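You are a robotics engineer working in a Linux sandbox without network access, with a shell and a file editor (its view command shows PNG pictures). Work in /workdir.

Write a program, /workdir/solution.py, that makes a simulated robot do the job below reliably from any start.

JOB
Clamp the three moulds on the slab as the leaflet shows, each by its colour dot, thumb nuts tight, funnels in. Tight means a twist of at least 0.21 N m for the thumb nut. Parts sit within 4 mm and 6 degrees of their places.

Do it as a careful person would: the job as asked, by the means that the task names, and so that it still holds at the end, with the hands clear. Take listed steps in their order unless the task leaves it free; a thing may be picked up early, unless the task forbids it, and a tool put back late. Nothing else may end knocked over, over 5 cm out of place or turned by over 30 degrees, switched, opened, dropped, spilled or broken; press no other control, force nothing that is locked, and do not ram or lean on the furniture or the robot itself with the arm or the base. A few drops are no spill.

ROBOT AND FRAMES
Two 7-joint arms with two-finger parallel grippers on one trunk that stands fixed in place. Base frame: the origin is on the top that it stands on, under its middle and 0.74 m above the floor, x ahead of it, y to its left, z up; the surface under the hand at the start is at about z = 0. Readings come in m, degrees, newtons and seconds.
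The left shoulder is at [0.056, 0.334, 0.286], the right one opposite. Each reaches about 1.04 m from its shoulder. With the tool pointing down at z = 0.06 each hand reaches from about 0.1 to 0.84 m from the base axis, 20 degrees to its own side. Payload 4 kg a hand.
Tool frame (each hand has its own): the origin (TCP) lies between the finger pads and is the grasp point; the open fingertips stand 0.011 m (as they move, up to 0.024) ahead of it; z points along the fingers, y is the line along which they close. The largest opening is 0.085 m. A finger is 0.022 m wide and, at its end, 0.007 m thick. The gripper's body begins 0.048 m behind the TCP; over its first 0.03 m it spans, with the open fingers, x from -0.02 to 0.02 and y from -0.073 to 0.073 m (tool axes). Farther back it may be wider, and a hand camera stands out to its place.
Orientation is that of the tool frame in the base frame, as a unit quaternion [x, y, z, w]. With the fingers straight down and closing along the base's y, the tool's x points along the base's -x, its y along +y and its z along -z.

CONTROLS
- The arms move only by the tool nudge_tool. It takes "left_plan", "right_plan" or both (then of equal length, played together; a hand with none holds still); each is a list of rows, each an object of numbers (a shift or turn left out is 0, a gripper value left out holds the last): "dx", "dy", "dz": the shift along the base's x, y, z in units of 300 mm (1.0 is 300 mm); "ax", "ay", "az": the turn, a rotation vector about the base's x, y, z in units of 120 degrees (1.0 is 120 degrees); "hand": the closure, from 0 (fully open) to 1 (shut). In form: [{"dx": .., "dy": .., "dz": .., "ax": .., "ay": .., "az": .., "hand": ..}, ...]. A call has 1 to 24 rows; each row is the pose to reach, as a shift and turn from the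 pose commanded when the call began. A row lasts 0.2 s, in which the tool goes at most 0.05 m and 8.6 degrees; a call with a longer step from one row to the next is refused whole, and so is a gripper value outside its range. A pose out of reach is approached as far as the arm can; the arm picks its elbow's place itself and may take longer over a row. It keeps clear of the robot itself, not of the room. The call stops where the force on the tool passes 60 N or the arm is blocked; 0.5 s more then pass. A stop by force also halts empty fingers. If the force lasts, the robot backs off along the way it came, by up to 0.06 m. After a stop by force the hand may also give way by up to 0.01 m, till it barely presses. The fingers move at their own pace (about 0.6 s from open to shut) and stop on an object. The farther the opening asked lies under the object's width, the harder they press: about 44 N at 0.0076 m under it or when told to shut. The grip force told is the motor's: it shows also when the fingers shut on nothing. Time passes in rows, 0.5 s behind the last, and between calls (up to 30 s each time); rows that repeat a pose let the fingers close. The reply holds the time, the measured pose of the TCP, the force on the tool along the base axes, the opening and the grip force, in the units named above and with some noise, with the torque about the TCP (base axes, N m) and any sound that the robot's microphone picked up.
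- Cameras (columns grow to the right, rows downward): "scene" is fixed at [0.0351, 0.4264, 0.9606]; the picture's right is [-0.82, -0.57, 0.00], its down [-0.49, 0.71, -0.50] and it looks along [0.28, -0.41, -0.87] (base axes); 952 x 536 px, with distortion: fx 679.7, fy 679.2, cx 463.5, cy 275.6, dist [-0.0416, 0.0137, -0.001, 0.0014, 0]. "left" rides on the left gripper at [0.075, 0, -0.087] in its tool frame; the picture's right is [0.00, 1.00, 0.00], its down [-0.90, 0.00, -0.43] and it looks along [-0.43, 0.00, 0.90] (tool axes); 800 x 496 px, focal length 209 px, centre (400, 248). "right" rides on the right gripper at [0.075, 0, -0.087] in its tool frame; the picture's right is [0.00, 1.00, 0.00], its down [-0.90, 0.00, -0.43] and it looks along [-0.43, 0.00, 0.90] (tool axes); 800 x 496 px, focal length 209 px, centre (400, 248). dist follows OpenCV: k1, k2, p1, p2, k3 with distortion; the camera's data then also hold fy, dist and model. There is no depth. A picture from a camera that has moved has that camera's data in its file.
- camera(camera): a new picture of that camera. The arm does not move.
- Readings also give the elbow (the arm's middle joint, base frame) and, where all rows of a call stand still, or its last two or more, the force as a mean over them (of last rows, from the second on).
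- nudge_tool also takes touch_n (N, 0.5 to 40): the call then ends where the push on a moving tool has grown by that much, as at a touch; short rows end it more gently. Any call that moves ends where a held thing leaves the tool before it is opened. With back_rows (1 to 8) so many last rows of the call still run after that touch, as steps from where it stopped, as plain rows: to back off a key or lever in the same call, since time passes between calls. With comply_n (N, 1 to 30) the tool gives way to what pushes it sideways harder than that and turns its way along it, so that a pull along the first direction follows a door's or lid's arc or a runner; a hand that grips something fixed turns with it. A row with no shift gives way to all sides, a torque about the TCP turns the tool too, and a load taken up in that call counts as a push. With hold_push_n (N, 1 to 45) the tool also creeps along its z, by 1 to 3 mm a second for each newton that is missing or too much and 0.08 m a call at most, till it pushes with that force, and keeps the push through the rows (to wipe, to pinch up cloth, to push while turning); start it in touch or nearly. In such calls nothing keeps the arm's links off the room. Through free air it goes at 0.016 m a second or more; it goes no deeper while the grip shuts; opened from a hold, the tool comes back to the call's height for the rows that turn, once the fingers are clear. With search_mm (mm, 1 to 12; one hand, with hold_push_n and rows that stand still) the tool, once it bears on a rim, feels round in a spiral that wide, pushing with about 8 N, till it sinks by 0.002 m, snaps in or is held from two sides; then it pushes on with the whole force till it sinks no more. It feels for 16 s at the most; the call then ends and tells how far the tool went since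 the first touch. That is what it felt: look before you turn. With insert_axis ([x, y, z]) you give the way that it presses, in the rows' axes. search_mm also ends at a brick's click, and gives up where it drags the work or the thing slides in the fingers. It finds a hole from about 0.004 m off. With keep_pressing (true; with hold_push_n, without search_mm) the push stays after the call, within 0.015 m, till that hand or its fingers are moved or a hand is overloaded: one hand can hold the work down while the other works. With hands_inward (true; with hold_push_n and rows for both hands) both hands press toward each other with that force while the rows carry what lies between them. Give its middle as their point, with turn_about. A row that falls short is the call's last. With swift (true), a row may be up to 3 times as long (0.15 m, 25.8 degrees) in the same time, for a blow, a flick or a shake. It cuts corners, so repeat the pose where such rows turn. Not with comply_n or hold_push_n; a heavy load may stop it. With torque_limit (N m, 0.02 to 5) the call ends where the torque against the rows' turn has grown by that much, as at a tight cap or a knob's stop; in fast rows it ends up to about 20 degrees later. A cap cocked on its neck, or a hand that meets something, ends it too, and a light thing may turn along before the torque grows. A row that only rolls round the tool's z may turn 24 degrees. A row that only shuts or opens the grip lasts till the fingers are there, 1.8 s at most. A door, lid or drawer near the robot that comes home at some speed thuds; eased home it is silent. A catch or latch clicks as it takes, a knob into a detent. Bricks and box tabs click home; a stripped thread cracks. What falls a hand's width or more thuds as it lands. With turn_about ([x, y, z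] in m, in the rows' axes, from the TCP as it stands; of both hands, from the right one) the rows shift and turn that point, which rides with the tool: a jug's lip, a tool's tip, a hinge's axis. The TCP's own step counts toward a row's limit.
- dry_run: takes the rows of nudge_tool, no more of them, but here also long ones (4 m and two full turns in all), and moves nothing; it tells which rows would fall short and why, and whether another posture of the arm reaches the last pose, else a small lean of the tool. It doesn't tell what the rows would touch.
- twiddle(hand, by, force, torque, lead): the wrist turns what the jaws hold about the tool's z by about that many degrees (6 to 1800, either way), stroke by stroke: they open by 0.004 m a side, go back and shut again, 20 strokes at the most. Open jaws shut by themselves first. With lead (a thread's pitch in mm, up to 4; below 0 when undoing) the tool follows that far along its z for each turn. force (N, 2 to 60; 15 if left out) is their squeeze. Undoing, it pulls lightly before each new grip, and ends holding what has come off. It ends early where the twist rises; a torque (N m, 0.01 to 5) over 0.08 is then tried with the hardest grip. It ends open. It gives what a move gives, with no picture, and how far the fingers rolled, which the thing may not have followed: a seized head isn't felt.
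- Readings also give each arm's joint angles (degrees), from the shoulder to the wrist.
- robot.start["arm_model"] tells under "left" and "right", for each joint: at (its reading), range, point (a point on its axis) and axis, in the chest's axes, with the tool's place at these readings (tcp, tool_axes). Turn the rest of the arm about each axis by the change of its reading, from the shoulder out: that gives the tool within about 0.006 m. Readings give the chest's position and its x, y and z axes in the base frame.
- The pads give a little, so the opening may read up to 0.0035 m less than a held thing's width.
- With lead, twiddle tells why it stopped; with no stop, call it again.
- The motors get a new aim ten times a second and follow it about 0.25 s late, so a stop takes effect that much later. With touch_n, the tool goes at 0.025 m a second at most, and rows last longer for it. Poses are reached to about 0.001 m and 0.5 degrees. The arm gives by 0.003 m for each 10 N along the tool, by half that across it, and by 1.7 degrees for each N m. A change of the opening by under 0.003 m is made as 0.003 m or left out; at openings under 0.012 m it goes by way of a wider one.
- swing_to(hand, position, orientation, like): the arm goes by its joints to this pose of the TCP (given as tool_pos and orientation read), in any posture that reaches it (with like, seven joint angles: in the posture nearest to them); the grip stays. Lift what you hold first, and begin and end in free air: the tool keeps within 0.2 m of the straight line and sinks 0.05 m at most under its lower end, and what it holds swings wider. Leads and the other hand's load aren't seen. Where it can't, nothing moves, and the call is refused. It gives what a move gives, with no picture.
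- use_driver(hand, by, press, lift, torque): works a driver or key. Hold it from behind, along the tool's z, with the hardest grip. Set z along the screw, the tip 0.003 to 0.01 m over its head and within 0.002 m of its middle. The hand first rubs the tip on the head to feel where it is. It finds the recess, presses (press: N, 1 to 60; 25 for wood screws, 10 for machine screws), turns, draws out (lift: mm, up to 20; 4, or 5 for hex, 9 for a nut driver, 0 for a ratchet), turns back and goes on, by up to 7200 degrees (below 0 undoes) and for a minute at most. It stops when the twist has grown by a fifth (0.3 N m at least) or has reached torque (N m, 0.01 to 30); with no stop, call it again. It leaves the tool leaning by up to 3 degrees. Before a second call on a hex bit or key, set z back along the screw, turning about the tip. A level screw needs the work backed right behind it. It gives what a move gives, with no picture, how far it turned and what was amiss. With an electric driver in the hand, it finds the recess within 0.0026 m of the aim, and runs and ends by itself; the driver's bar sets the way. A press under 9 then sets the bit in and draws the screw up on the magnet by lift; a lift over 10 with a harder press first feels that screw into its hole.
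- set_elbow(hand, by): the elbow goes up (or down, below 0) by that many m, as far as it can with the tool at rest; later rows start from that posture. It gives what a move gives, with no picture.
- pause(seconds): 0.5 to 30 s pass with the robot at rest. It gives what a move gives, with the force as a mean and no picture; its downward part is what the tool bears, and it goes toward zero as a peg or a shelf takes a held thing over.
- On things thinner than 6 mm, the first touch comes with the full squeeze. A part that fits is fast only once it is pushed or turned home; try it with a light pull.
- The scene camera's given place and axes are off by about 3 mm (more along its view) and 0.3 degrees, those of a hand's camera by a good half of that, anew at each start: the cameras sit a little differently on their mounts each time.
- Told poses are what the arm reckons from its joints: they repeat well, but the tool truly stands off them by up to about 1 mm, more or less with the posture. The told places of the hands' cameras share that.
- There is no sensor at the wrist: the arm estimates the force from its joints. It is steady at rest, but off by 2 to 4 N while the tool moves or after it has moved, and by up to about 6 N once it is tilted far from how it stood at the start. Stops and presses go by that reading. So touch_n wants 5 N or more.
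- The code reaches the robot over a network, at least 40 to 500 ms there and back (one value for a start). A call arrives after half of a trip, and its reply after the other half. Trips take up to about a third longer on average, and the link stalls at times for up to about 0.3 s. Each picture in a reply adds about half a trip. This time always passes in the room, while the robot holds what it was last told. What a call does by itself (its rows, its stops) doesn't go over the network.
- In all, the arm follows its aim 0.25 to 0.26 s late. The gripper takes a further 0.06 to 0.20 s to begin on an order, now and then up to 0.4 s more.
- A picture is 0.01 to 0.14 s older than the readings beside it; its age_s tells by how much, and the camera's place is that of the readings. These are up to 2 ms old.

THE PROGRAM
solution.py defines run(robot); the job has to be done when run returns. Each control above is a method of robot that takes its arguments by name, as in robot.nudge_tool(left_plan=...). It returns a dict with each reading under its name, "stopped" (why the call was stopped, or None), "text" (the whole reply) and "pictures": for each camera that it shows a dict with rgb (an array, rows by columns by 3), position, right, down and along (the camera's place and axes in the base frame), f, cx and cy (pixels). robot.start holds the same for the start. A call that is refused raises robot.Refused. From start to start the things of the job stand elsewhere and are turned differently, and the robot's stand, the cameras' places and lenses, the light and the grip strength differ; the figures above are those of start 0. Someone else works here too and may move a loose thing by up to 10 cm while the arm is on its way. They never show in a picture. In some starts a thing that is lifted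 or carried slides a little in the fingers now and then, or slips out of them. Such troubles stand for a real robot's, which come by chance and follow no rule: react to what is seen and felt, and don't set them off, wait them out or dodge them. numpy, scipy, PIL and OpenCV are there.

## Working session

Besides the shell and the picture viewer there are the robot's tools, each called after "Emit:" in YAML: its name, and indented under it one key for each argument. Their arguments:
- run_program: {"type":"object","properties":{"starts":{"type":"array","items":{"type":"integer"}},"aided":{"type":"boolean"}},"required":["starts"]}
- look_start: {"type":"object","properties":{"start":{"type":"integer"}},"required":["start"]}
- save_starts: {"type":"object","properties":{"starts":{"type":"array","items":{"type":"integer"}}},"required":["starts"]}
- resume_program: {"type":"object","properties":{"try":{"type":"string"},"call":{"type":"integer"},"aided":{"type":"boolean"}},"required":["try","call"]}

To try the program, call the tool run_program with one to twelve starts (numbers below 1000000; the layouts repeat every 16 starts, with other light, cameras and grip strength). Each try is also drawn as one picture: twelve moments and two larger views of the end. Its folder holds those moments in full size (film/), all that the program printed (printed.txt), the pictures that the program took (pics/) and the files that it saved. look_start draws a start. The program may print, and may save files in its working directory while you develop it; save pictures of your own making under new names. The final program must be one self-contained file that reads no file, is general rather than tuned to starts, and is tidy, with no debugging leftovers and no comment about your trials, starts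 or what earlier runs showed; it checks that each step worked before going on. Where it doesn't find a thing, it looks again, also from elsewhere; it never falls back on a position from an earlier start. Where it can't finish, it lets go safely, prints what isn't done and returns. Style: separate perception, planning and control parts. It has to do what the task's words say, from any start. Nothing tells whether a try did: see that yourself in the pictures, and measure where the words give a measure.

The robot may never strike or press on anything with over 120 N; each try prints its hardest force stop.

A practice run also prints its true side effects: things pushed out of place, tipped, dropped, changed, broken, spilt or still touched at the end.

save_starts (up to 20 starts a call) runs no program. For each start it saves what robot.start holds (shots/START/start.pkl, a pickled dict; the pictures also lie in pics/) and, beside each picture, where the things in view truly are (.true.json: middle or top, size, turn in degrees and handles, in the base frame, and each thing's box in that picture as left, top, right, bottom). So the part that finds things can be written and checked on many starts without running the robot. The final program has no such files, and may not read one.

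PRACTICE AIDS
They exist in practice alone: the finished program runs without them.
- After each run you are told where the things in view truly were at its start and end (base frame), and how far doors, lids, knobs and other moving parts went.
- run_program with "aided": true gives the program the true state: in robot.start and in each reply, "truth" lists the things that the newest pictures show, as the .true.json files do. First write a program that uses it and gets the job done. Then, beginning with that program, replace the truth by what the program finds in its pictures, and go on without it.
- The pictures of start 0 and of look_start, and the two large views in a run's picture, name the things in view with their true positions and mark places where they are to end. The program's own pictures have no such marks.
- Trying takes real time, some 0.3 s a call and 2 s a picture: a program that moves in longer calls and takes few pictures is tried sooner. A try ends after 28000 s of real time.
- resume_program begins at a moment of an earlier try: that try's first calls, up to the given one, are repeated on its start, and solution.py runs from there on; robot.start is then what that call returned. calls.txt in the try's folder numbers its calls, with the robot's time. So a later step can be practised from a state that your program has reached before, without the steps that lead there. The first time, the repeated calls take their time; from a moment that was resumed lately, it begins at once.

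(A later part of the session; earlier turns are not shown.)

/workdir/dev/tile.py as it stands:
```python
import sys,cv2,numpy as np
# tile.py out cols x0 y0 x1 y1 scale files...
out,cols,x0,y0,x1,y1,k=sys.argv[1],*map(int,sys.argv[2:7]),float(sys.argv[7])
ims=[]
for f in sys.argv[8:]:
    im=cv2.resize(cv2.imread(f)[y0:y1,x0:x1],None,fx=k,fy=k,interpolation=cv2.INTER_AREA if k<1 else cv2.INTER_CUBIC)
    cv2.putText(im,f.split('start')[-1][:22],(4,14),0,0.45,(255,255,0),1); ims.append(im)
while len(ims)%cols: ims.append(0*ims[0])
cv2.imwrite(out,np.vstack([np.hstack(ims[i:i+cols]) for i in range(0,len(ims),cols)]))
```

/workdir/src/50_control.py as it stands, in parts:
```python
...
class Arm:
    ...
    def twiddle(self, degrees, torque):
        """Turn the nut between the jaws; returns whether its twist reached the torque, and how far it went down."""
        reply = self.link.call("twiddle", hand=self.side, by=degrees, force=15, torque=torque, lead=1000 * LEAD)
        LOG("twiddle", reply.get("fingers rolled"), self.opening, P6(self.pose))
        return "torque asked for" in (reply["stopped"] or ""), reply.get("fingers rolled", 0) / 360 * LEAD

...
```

```bash
cd /workdir; ls runs/018_start209/pics | grep png | tr '\n' ' ' | cut -c1-1500; python3 dev/tile.py /tmp/a.png 3 200 100 900 700 0.75 runs/018_start209/o03[2345]_pick.jpg runs/018_start209/o05[78]_pick.jpg
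```

```text
000_left.png 000_right.png 000_scene.png 005_right.png 007_right.png 010_right.png 012_right.png 015_left.png 017_left.png 020_left.png 022_left.png 025_left.png 027_left.png 030_left.png 034_left.png 036_left.png 048_left.png 050_left.png 054_left.png 066_left.png 072_left.png 074_left.png 089_left.png 093_left.png 096_left.png 106_left.png 110_left.png 112_left.png 126_left.png 129_left.png 132_left.png 142_left.png 146_left.png 148_left.png 162_left.png 164_left.png 168_left.png 174_left.png 178_left.png 180_left.png 191_left.png 193_left.png 196_left.png 198_left.png 207_left.png 211_left.png 213_left.png 223_left.png 226_left.png 229_left.png 237_left.png 242_left.png 244_left.png 248_left.png 251_left.png 253_left.png 264_left.png 267_left.png 272_left.png 280_left.png 285_right.png 287_right.png 289_right.png 293_right.png 295_right.png 306_right.png 318_right.png 321_right.png 323_right.png 325_right.png 329_right.png 332_right.png 335_right.png 337_right.png 351_right.png 353_right.png 356_right.png 366_right.png 372_left.png 375_left.png 381_right.png 383_right.png 394_right.png 396_right.png 399_right.png 408_right.png 411_right.png 413_right.png 419_right.png 421_right.png 423_right.png 425_right.png 427_right.png 429_right.png 433_right.png 435_right.png 446_right.png 448_right.png 451_right.png 468_right.png 472_right.png 474_right.png 485_right.png 487_right.png 490_right.png 507_right.png 510_right.png 512_right.png 525_right.png 527_right.png 530_right.png 53
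```

View /tmp/a.png

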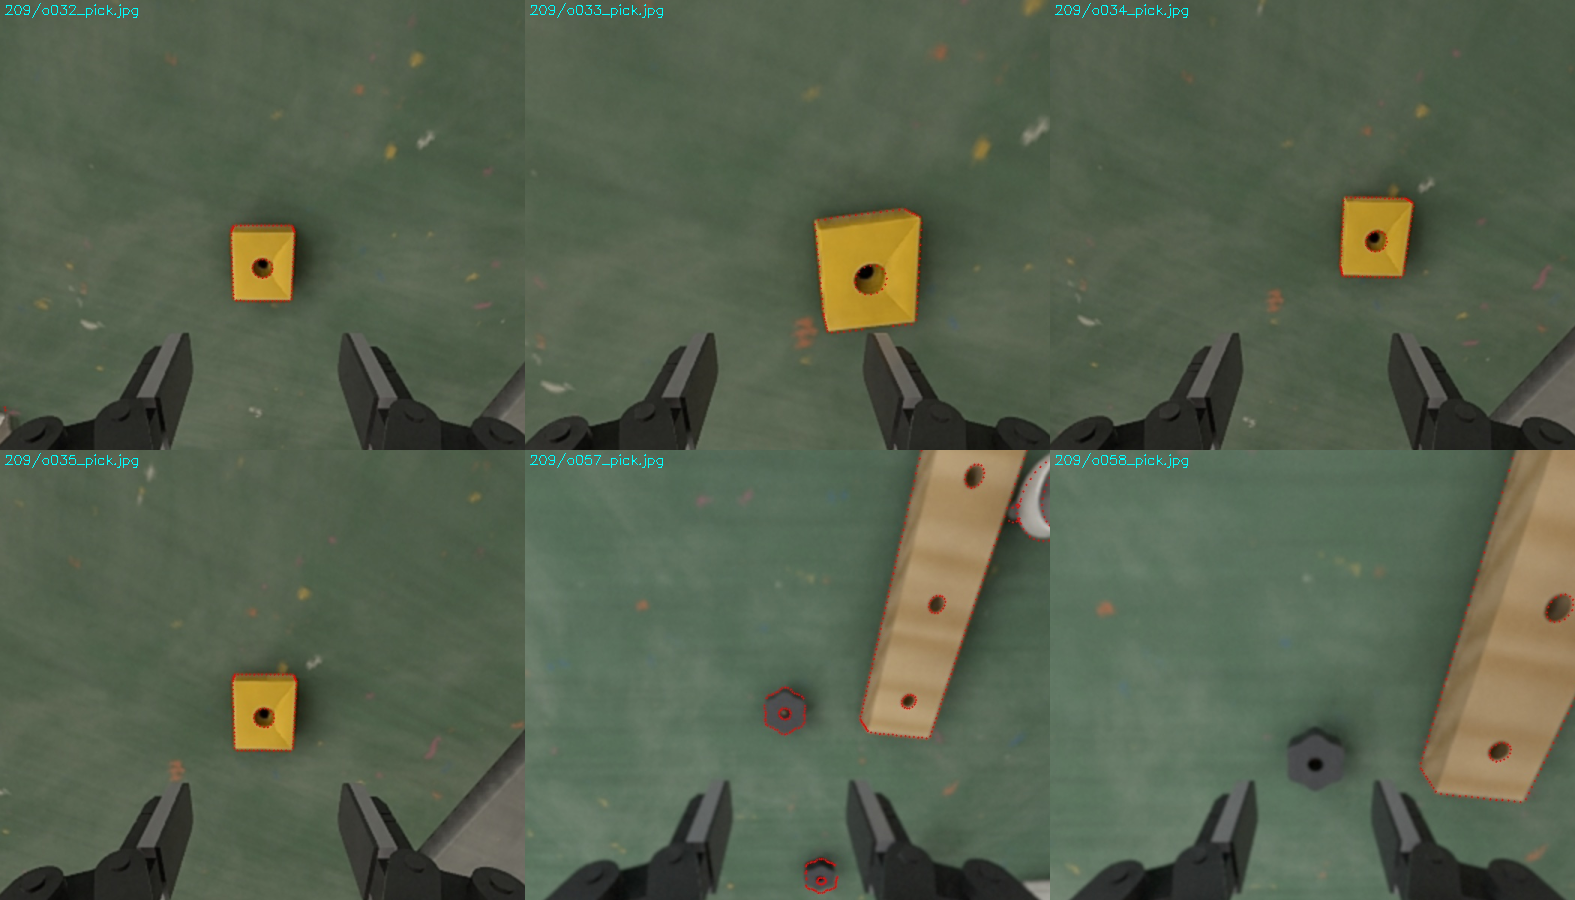

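```bash
cd /workdir; grep -h "loose nut" runs/018_start*/log.txt | awk '{print $5}' | sort -n | tr '\n' ' '; echo; grep -h "loose funnel" runs/018_start*/log.txt | awk '{print $5}' | sort -n | tr '\n' ' '; echo; grep -B3 -A3 "TROUBLE the nut" runs/018_start21[01]/log.txt | cut -c1-150; python3 - <<'E'
import cv2,glob,numpy as np,json
import re
fs=sorted(glob.glob('runs/018_start209/pics/*_right.png'))
# camera calls in order
calls=[l.split() for l in open('runs/018_start209/calls.txt')]
cams=[int(c[0]) for c in calls if c[-1]=='camera']
pics=sorted(f for f in glob.glob('runs/018_start209/pics/*.png') if '/000_' not in f)
print(len(cams),len(pics))
ims=[]
for c in (260,271,493,506):
    f=pics[cams.index(c)]; print(c,f)
    ims.append(cv2.resize(cv2.imread(f)[150:400,275:525],None,fx=2.5,fy=2.5,interpolation=cv2.INTER_CUBIC))
cv2.imwrite('/tmp/a.png',np.vstack([np.hstack(ims[:2]),np.hstack(ims[2:])]))
E
```

```text
0.31 0.69 0.70 0.75 0.80 0.80 0.80 0.83 0.83 0.83 0.84 0.84 0.84 0.86 0.86 0.86 0.86 0.88 0.89 0.91 0.91 0.91 0.92 0.92 0.92 0.94 0.94 0.94 0.94 0.95 0.95 0.95 0.95 0.97 0.97 0.97 0.97 0.97 0.97 0.97 0.97 0.97 0.98 0.98 0.98 0.98 0.98 0.98 0.98 0.98 0.98 0.98 0.98 0.98 1.00 1.00 1.00 1.00 1.00 1.00 1.00 1.00 1.00 1.00 1.00 1.00 1.00 1.00 1.00 1.00 
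0.77 0.81 0.87 0.88 0.88 0.88 0.91 0.91 0.91 0.91 0.92 0.92 0.92 0.93 0.93 0.93 0.93 0.94 0.94 0.94 0.95 0.95 0.95 0.95 0.95 0.95 0.95 0.96 0.96 0.96 0.96 0.96 0.96 0.96 0.96 0.97 0.97 0.97 0.97 0.97 0.97 0.97 0.97 0.97 0.97 0.97 0.97 0.97 0.98 0.98 0.98 0.98 0.98 0.98 0.98 0.98 0.98 0.98 0.98 0.98 0.98 0.98 0.98 0.98 0.98 0.98 0.98 0.99 0.99 0.99 0.99 0.99 0.99 0.99 0.99 0.99 0.99 0.99 0.99 1.00 1.00 1.00 1.00 1.00 1.00 1.00 1.00 1.00 1.00 1.00 1.00 1.00 1.00 1.00 1.00 1.00 1.00 1.00 1.00 1.00 1.00 1.00 1.00 1.00 
runs/018_start210/log.txt- 563 #365 LOST nut
runs/018_start210/log.txt- 563 #365   pic o050
runs/018_start210/log.txt- 563 #365 pick nut False d[0.8 1.1 0.0] r[0.0 -0.0 0.0]
runs/018_start210/log.txt: 563 #365 TROUBLE the nut is not where it was
runs/018_start210/log.txt- 586 #374 guesses [(np.float64(1.85), array([ 0.276, -0.444,  0.007]), 9), (0.0, array([-0.053, -0.185,  0.006]), 2)]
runs/018_start210/log.txt- 601 #380 close look nut 1.71 [ 0.276 -0.444  0.008] 5
runs/018_start210/log.txt- 601 #380   pic o051
--
runs/018_start211/log.txt- 574 #340 loose nut 0.84 64 0
runs/018_start211/log.txt- 574 #340   pic o048
runs/018_start211/log.txt- 574 #340 pick nut False d[0.1 1.0 -0.0] r[0.0 -0.0 0.0]
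runs/018_start211/log.txt: 574 #340 TROUBLE the nut is not where it was
runs/018_start211/log.txt- 580 #342 === transfer nut right 0.4 True lean 0 0
runs/018_start211/log.txt- 586 #344 loose nut 0.97 64 0
runs/018_start211/log.txt- 586 #344   pic o049
131 131
260 runs/018_start209/pics/295_right.png
271 runs/018_start209/pics/306_right.png
493 runs/018_start209/pics/545_right.png
506 runs/018_start209/pics/558_right.png
```

View /tmp/a.png

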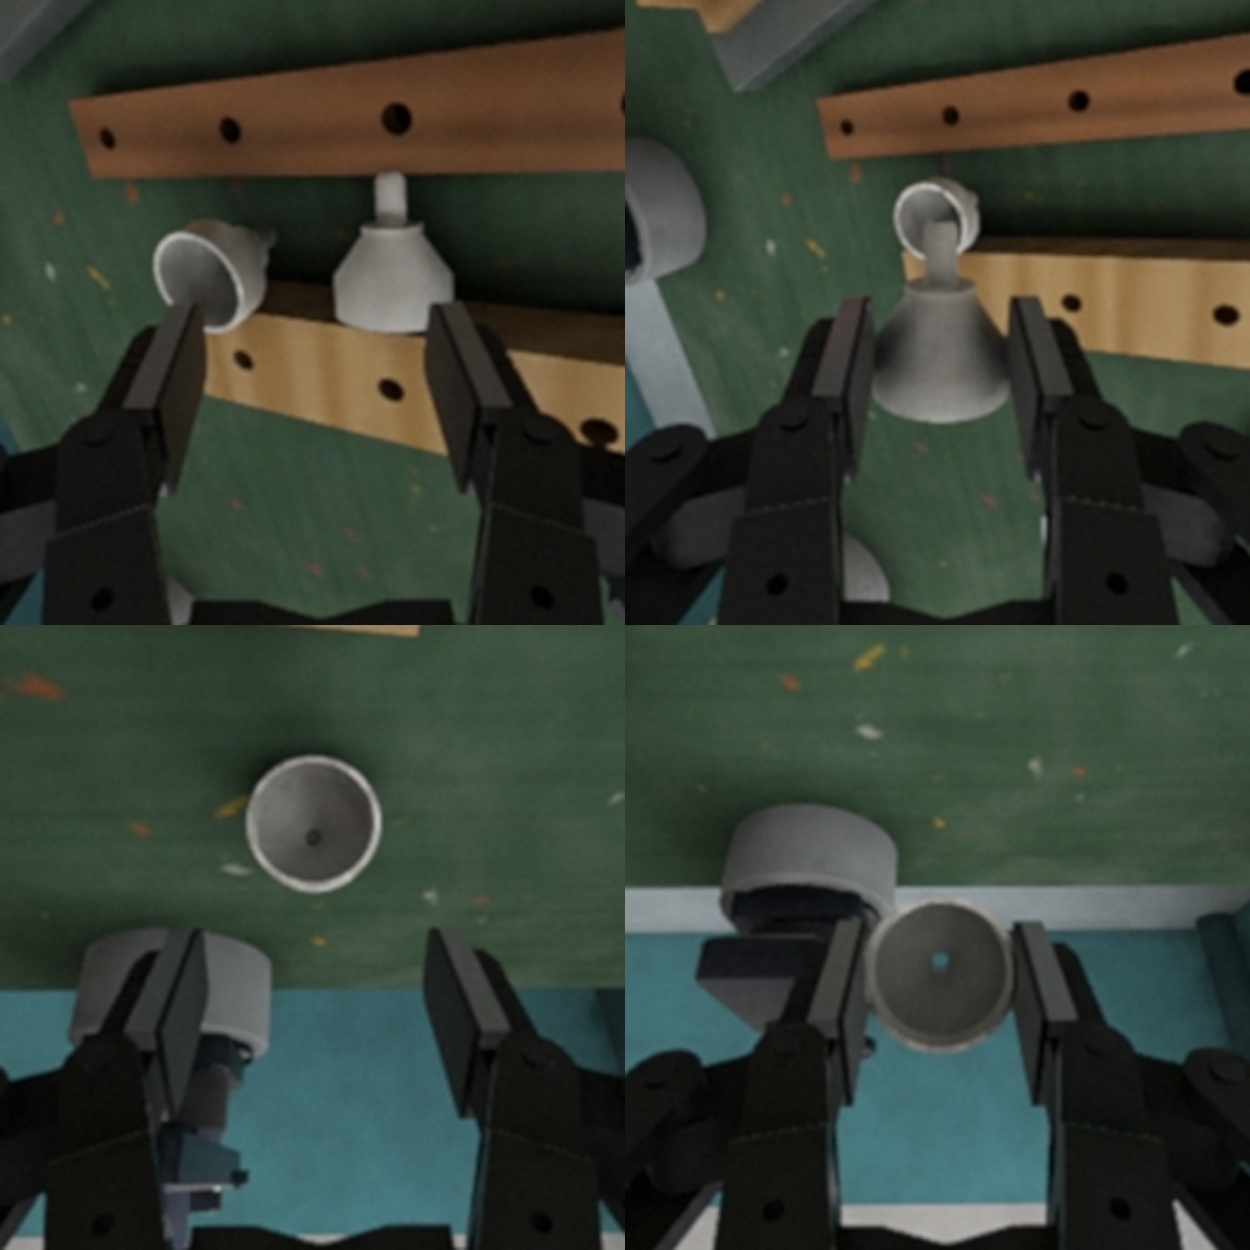

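```bash
cd /workdir; cat > solution.py <<'E'
import numpy as np
def show(robot,tag,r):
    c=robot.camera(camera="right")
    t=[x for x in c.get("truth",[]) if "nut" in str(x.get("name",x))]
    t=[x for x in t if abs(x["middle"][1]-0.08)<0.05] if t and "middle" in t[0] else t
    print(tag,r.get("right_tool_pos"),r.get("right_finger_gap"),r.get("right_contact_force"),r.get("fingers rolled"),r.get("stopped"),[{k:v for k,v in x.items() if k not in("box","size","name")} for x in t])
def run(robot):
    show(robot,"start",robot.start)
    for i in range(7):
        r=robot.twiddle(hand="right",by=90,force=15,torque=0.32,lead=1.25)
        if i==0: print(r["text"])
        show(robot,i,r)
E
```

```text
(no output)
```

Emit:
resume_program:
  try: "018_start219"
  call: 388
  aided: true

```text
start 219: the program ran to its end; ended at 997 s after 15 calls; force stops 0; side effects: mould slab is still touched; picture: runs/019_start219/film.png
truly, at the start (base frame, m): clamping slab middle [0.367, 0.202, 0.045], turned -89.0 degrees; pocket frame middle [0.625, 0.228, 0.023], turned -11.0 degrees; clamp bar middle [0.251, 0.003, 0.006], turned -80.0 degrees; pink mould block middle [0.718, -0.01, 0.015], turned -131.0 degrees; pink mould cover middle [0.612, -0.053, 0.011], turned -114.0 degrees; small funnel middle [0.089, 0.118, 0.012], turned -157.0 degrees; blue mould block middle [0.461, -0.113, 0.015], turned 53.0 degrees; blue mould cover middle [0.504, 0.015, 0.011], turned -84.0 degrees; small funnel middle [0.247, 0.041, 0.034], turned 143.0 degrees; yellow mould block middle [0.852, -0.025, 0.015], turned -5.0 degrees; yellow mould cover middle [0.697, -0.241, 0.011], turned 88.0 degrees; small funnel middle [0.086, -0.023, 0.012], turned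 -89.0 degrees; thumb nut middle [0.008, 0.15, 0.009], turned -8.0 degrees; thumb nut middle [0.089, -0.138, 0.009], turned -65.0 degrees; leaflet middle [0.436, -0.264, 0.133], turned 179.0 degrees; funnel holder middle [0.149, 0.059, 0.014], turned 180.0 degrees
truly, at the end (base frame, m): clamping slab middle [0.367, 0.202, 0.045], turned -89.0 degrees; pocket frame middle [0.367, 0.202, 0.045], turned -89.0 degrees; clamp bar middle [0.366, 0.202, 0.074], turned -89.0 degrees; pink mould block middle [0.365, 0.261, 0.037], turned -89.0 degrees; pink mould cover middle [0.365, 0.261, 0.057], turned -89.0 degrees; small funnel middle [0.089, 0.118, 0.012], turned -157.0 degrees; blue mould block middle [0.367, 0.202, 0.037], turned 91.0 degrees; blue mould cover middle [0.367, 0.201, 0.057], turned -89.0 degrees; small funnel middle [0.148, -0.001, 0.033], turned 112.0 degrees; yellow mould block middle [0.368, 0.142, 0.037], turned 91.0 degrees; yellow mould cover middle [0.368, 0.143, 0.057], turned 91.0 degrees; small funnel middle [0.086, -0.023, 0.012], turned -89.0 degrees; thumb nut middle [0.374, 0.138, 0.094], turned 0.0 degrees; thumb nut middle [0.364, 0.324, 0.088], turned 33.0 degrees; funnel holder middle [0.149, 0.059, 0.014], turned 180.0 degrees; leaflet middle [0.436, -0.264, 0.133], turned 179.0 degrees
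ean force: [0.3, 0.18, -1.48]
left_ft_torque: [-0.2, 0.18, -0.07]
left_finger_gap: 0.038
left_gripper_force: 0.0
left_joint angles: [-51.9, 4.6, 0.7, 97.5, -0.2, 77.9, 142.8]
left_elbow: [0.0769, 0.3599, 0.7051]
right_tool_pos: [0.3685, 0.081, 0.1165]
right_orientation: [0.968, -0.251, 0.0, 0.0]
right_contact_force: [-0.7, 0.5, 0.0]
right_mean force: [-0.73, 0.47, 0.27]
right_ft_torque: [-0.08, -0.09, 0.06]
right_finger_gap: 0.0439
right_gripper_force: 0.1
right_joint angles: [64.7, 39.2, 19.3, 88.9, -14.9, 54.4, -69.8]
right_elbow: [0.1799, -0.09, 0.6102]
chest position: [-0.0001, -0.0001, 0.286]
chest axes: [[1.0, 0.0, 0.0], [0.0, 1.0, 0.0], [0.0, 0.0, 1.0]]
fingers rolled: 90.0
strokes: 2
0 [0.3685, 0.081, 0.1165] 0.0439 [-0.7, 0.5, 0.0] 90.0 None [{'centre': [0.357, 0.083, 0.092], 'yaw': -123.0, 'tilt': 53, 'foot_top_z': [0.07, 0.115]}, {'centre': [0.364, 0.324, 0.088], 'yaw': 33.0, 'tilt': 0, 'foot_top_z': [0.08, 0.097]}]
1 [0.3677, 0.08, 0.1165] 0.0439 [0.4, -0.3, 1.1] 90.0 None [{'centre': [0.375, 0.093, 0.092], 'yaw': 136.0, 'tilt': 40, 'foot_top_z': [0.072, 0.111]}, {'centre': [0.364, 0.324, 0.088], 'yaw': 33.0, 'tilt': 0, 'foot_top_z': [0.08, 0.097]}]
2 [0.3673, 0.0801, 0.114] 0.0 [-0.3, -0.7, 1.2] 30.0 the grip shut on nothing [{'centre': [0.374, 0.138, 0.094], 'yaw': 0.0, 'tilt': 90, 'foot_top_z': [0.074, 0.115]}, {'centre': [0.364, 0.324, 0.088], 'yaw': 33.0, 'tilt': 0, 'foot_top_z': [0.08, 0.097]}]
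3 [0.3673, 0.0801, 0.114] 0.0 [-0.5, -1.0, 1.0] 0.0 the jaws are shut, and hold nothing [{'centre': [0.374, 0.138, 0.094], 'yaw': 0.0, 'tilt': 90, 'foot_top_z': [0.074, 0.115]}, {'centre': [0.364, 0.324, 0.088], 'yaw': 33.0, 'tilt': 0, 'foot_top_z': [0.08, 0.097]}]
4 [0.3673, 0.0801, 0.114] 0.0 [-0.4, -1.0, 1.1] 0.0 the jaws are shut, and hold nothing [{'centre': [0.374, 0.138, 0.094], 'yaw': 0.0, 'tilt': 90, 'foot_top_z': [0.074, 0.115]}, {'centre': [0.364, 0.324, 0.088], 'yaw': 33.0, 'tilt': 0, 'foot_top_z': [0.08, 0.097]}]
5 [0.3673, 0.0801, 0.114] 0.0 [-0.5, -0.9, 1.0] 0.0 the jaws are shut, and hold nothing [{'centre': [0.374, 0.138, 0.094], 'yaw': 0.0, 'tilt': 90, 'foot_top_z': [0.074, 0.115]}, {'centre': [0.364, 0.324, 0.088], 'yaw': 33.0, 'tilt': 0, 'foot_top_z': [0.08, 0.097]}]
6 [0.3673, 0.0801, 0.114] 0.0 [-0.5, -1.0, 1.2] 0.0 the jaws are shut, and hold nothing [{'centre': [0.374, 0.138, 0.094], 'yaw': 0.0, 'tilt': 90, 'foot_top_z': [0.074, 0.115]}, {'centre': [0.364, 0.324, 0.088], 'yaw': 33.0, 'tilt': 0, 'foot_top_z': [0.08, 0.097]}]
```

```bash
cd /workdir; head -c 900 runs/019_start219/printed.txt; cat > solution.py <<'E'
import numpy as np
def show(robot,tag,r):
    c=robot.camera(camera="right")
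    t=[x for x in c.get("truth",[]) if "nut" in str(x.get("name",x)) and x["centre"][1]<0.2]
    print(tag,r.get("right_tool_pos"),r.get("right_finger_gap"),r.get("right_contact_force"),r.get("fingers rolled"),r.get("stopped"),[(x["centre"],x["yaw"],x["tilt"],x["foot_top_z"]) for x in t])
def run(robot):
    show(robot,"start",robot.start)
    r=robot.nudge_tool(right_plan=[{}]*3,hold_push_n=6); show(robot,"push",r)
    for i in range(3):
        r=robot.nudge_tool(right_plan=[{"az":-20*k/120} for k in (1,2,3)],hold_push_n=6); show(robot,"turn",r)
    for i in range(3):
        r=robot.twiddle(hand="right",by=90,force=15,torque=0.32,lead=1.25)
        show(robot,i,r)
E
```

```text
start [0.3688, 0.0822, 0.1171] 0.0453 [0.4, 0.6, 0.9] None None [{'centre': [0.366, 0.071, 0.093], 'yaw': -37.0, 'tilt': 48, 'foot_top_z': [0.072, 0.114]}, {'centre': [0.364, 0.324, 0.088], 'yaw': 33.0, 'tilt': 0, 'foot_top_z': [0.08, 0.097]}]
clock: 957.1
left_tool_pos: [0.2692, 0.5993, 0.3299]
left_orientation: [-0.706, 0.708, -0.001, 0.0]
left_contact_force: [0.3, 0.1, -1.5]
left_mean force: [0.3, 0.18, -1.48]
left_ft_torque: [-0.2, 0.18, -0.07]
left_finger_gap: 0.038
left_gripper_force: 0.0
left_joint angles: [-51.9, 4.6, 0.7, 97.5, -0.2, 77.9, 142.8]
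left_elbow: [0.0769, 0.3599, 0.7051]
right_tool_pos: [0.3685, 0.081, 0.1165]
right_orientation: [0.968, -0.251, 0.0, 0.0]
right_contact_force: [-0.7, 0.5, 0.0]
right_mean force: [-0.73, 0.47, 0.27]
right_ft_torque: [-0.08, -0.09, 0.06]
right_finger_gap: 0.0439
right_gripper_force: 0.1
right_joint angles: [64.7, 39.2, 19.3, 88.9, -14.9, 
```

Emit:
resume_program:
  try: "018_start219"
  call: 386
  aided: true

```text
start 219: the program ran to its end; ended at 980 s after 15 calls; force stops 0; side effects: mould slab is still touched; picture: runs/020_start219/film.png
truly, at the start (base frame, m): clamping slab middle [0.367, 0.202, 0.045], turned -89.0 degrees; pocket frame middle [0.625, 0.228, 0.023], turned -11.0 degrees; clamp bar middle [0.251, 0.003, 0.006], turned -80.0 degrees; pink mould block middle [0.718, -0.01, 0.015], turned -131.0 degrees; pink mould cover middle [0.612, -0.053, 0.011], turned -114.0 degrees; small funnel middle [0.089, 0.118, 0.012], turned -157.0 degrees; blue mould block middle [0.461, -0.113, 0.015], turned 53.0 degrees; blue mould cover middle [0.504, 0.015, 0.011], turned -84.0 degrees; small funnel middle [0.247, 0.041, 0.034], turned 143.0 degrees; yellow mould block middle [0.852, -0.025, 0.015], turned -5.0 degrees; yellow mould cover middle [0.697, -0.241, 0.011], turned 88.0 degrees; small funnel middle [0.086, -0.023, 0.012], turned -89.0 degrees; thumb nut middle [0.008, 0.15, 0.009], turned -8.0 degrees; thumb nut middle [0.089, -0.138, 0.009], turned -65.0 degrees; leaflet middle [0.436, -0.264, 0.133], turned 179.0 degrees; funnel holder middle [0.149, 0.059, 0.014], turned 180.0 degrees
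truly, at the end (base frame, m): clamping slab middle [0.367, 0.202, 0.045], turned -89.0 degrees; pocket frame middle [0.367, 0.202, 0.045], turned -89.0 degrees; clamp bar middle [0.366, 0.202, 0.074], turned -89.0 degrees; pink mould block middle [0.365, 0.261, 0.037], turned -89.0 degrees; pink mould cover middle [0.365, 0.261, 0.057], turned -89.0 degrees; small funnel middle [0.089, 0.118, 0.012], turned -157.0 degrees; blue mould block middle [0.368, 0.202, 0.037], turned 91.0 degrees; blue mould cover middle [0.368, 0.201, 0.057], turned -89.0 degrees; small funnel middle [0.148, -0.001, 0.033], turned 112.0 degrees; yellow mould block middle [0.368, 0.143, 0.037], turned 91.0 degrees; yellow mould cover middle [0.368, 0.143, 0.057], turned 91.0 degrees; small funnel middle [0.086, -0.023, 0.012], turned -89.0 degrees; thumb nut middle [0.414, 0.09, 0.031], turned 56.0 degrees; thumb nut middle [0.364, 0.324, 0.088], turned 33.0 degrees; funnel holder middle [0.149, 0.059, 0.014], turned 180.0 degrees; leaflet middle [0.436, -0.264, 0.133], turned 179.0 degrees
start [0.369, 0.0828, 0.1167] 0.0304 [0.2, 1.5, 0.2] None stopped in row 14 (right hand): the force on the tool changed by as much as was asked; the commanded pose now lies on the row's line, as far along as the tool got [([0.369, 0.078, 0.099], -12.0, 2, [0.09, 0.108])]
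push [0.3695, 0.0819, 0.1164] 0.0304 [-1.9, 0.0, 7.6] None None [([0.37, 0.077, 0.098], -12.0, 2, [0.089, 0.107])]
turn [0.3703, 0.0824, 0.1163] 0.0299 [-1.8, 0.7, 5.3] None None [([0.366, 0.08, 0.098], -72.0, 2, [0.089, 0.107])]
turn [0.3702, 0.0823, 0.1163] 0.0299 [0.4, 1.9, 6.2] None None [([0.366, 0.085, 0.098], -132.0, 2, [0.089, 0.107])]
turn [0.3698, 0.0817, 0.1164] 0.0299 [-0.7, 1.1, 4.1] None None [([0.37, 0.087, 0.098], 168.0, 1, [0.089, 0.107])]
0 [0.3706, 0.0814, 0.114] 0.0 [-2.6, 0.5, 1.0] 60.0 the grip shut on nothing [([0.414, 0.09, 0.031], 56.0, 180, [0.022, 0.039])]
1 [0.3707, 0.0814, 0.114] 0.0 [-2.4, 0.6, 0.6] 0.0 the jaws are shut, and hold nothing [([0.414, 0.09, 0.031], 56.0, 180, [0.022, 0.039])]
2 [0.3707, 0.0814, 0.114] 0.0 [-2.4, 0.6, 0.6] 0.0 the jaws are shut, and hold nothing [([0.414, 0.09, 0.031], 56.0, 180, [0.022, 0.039])]
```

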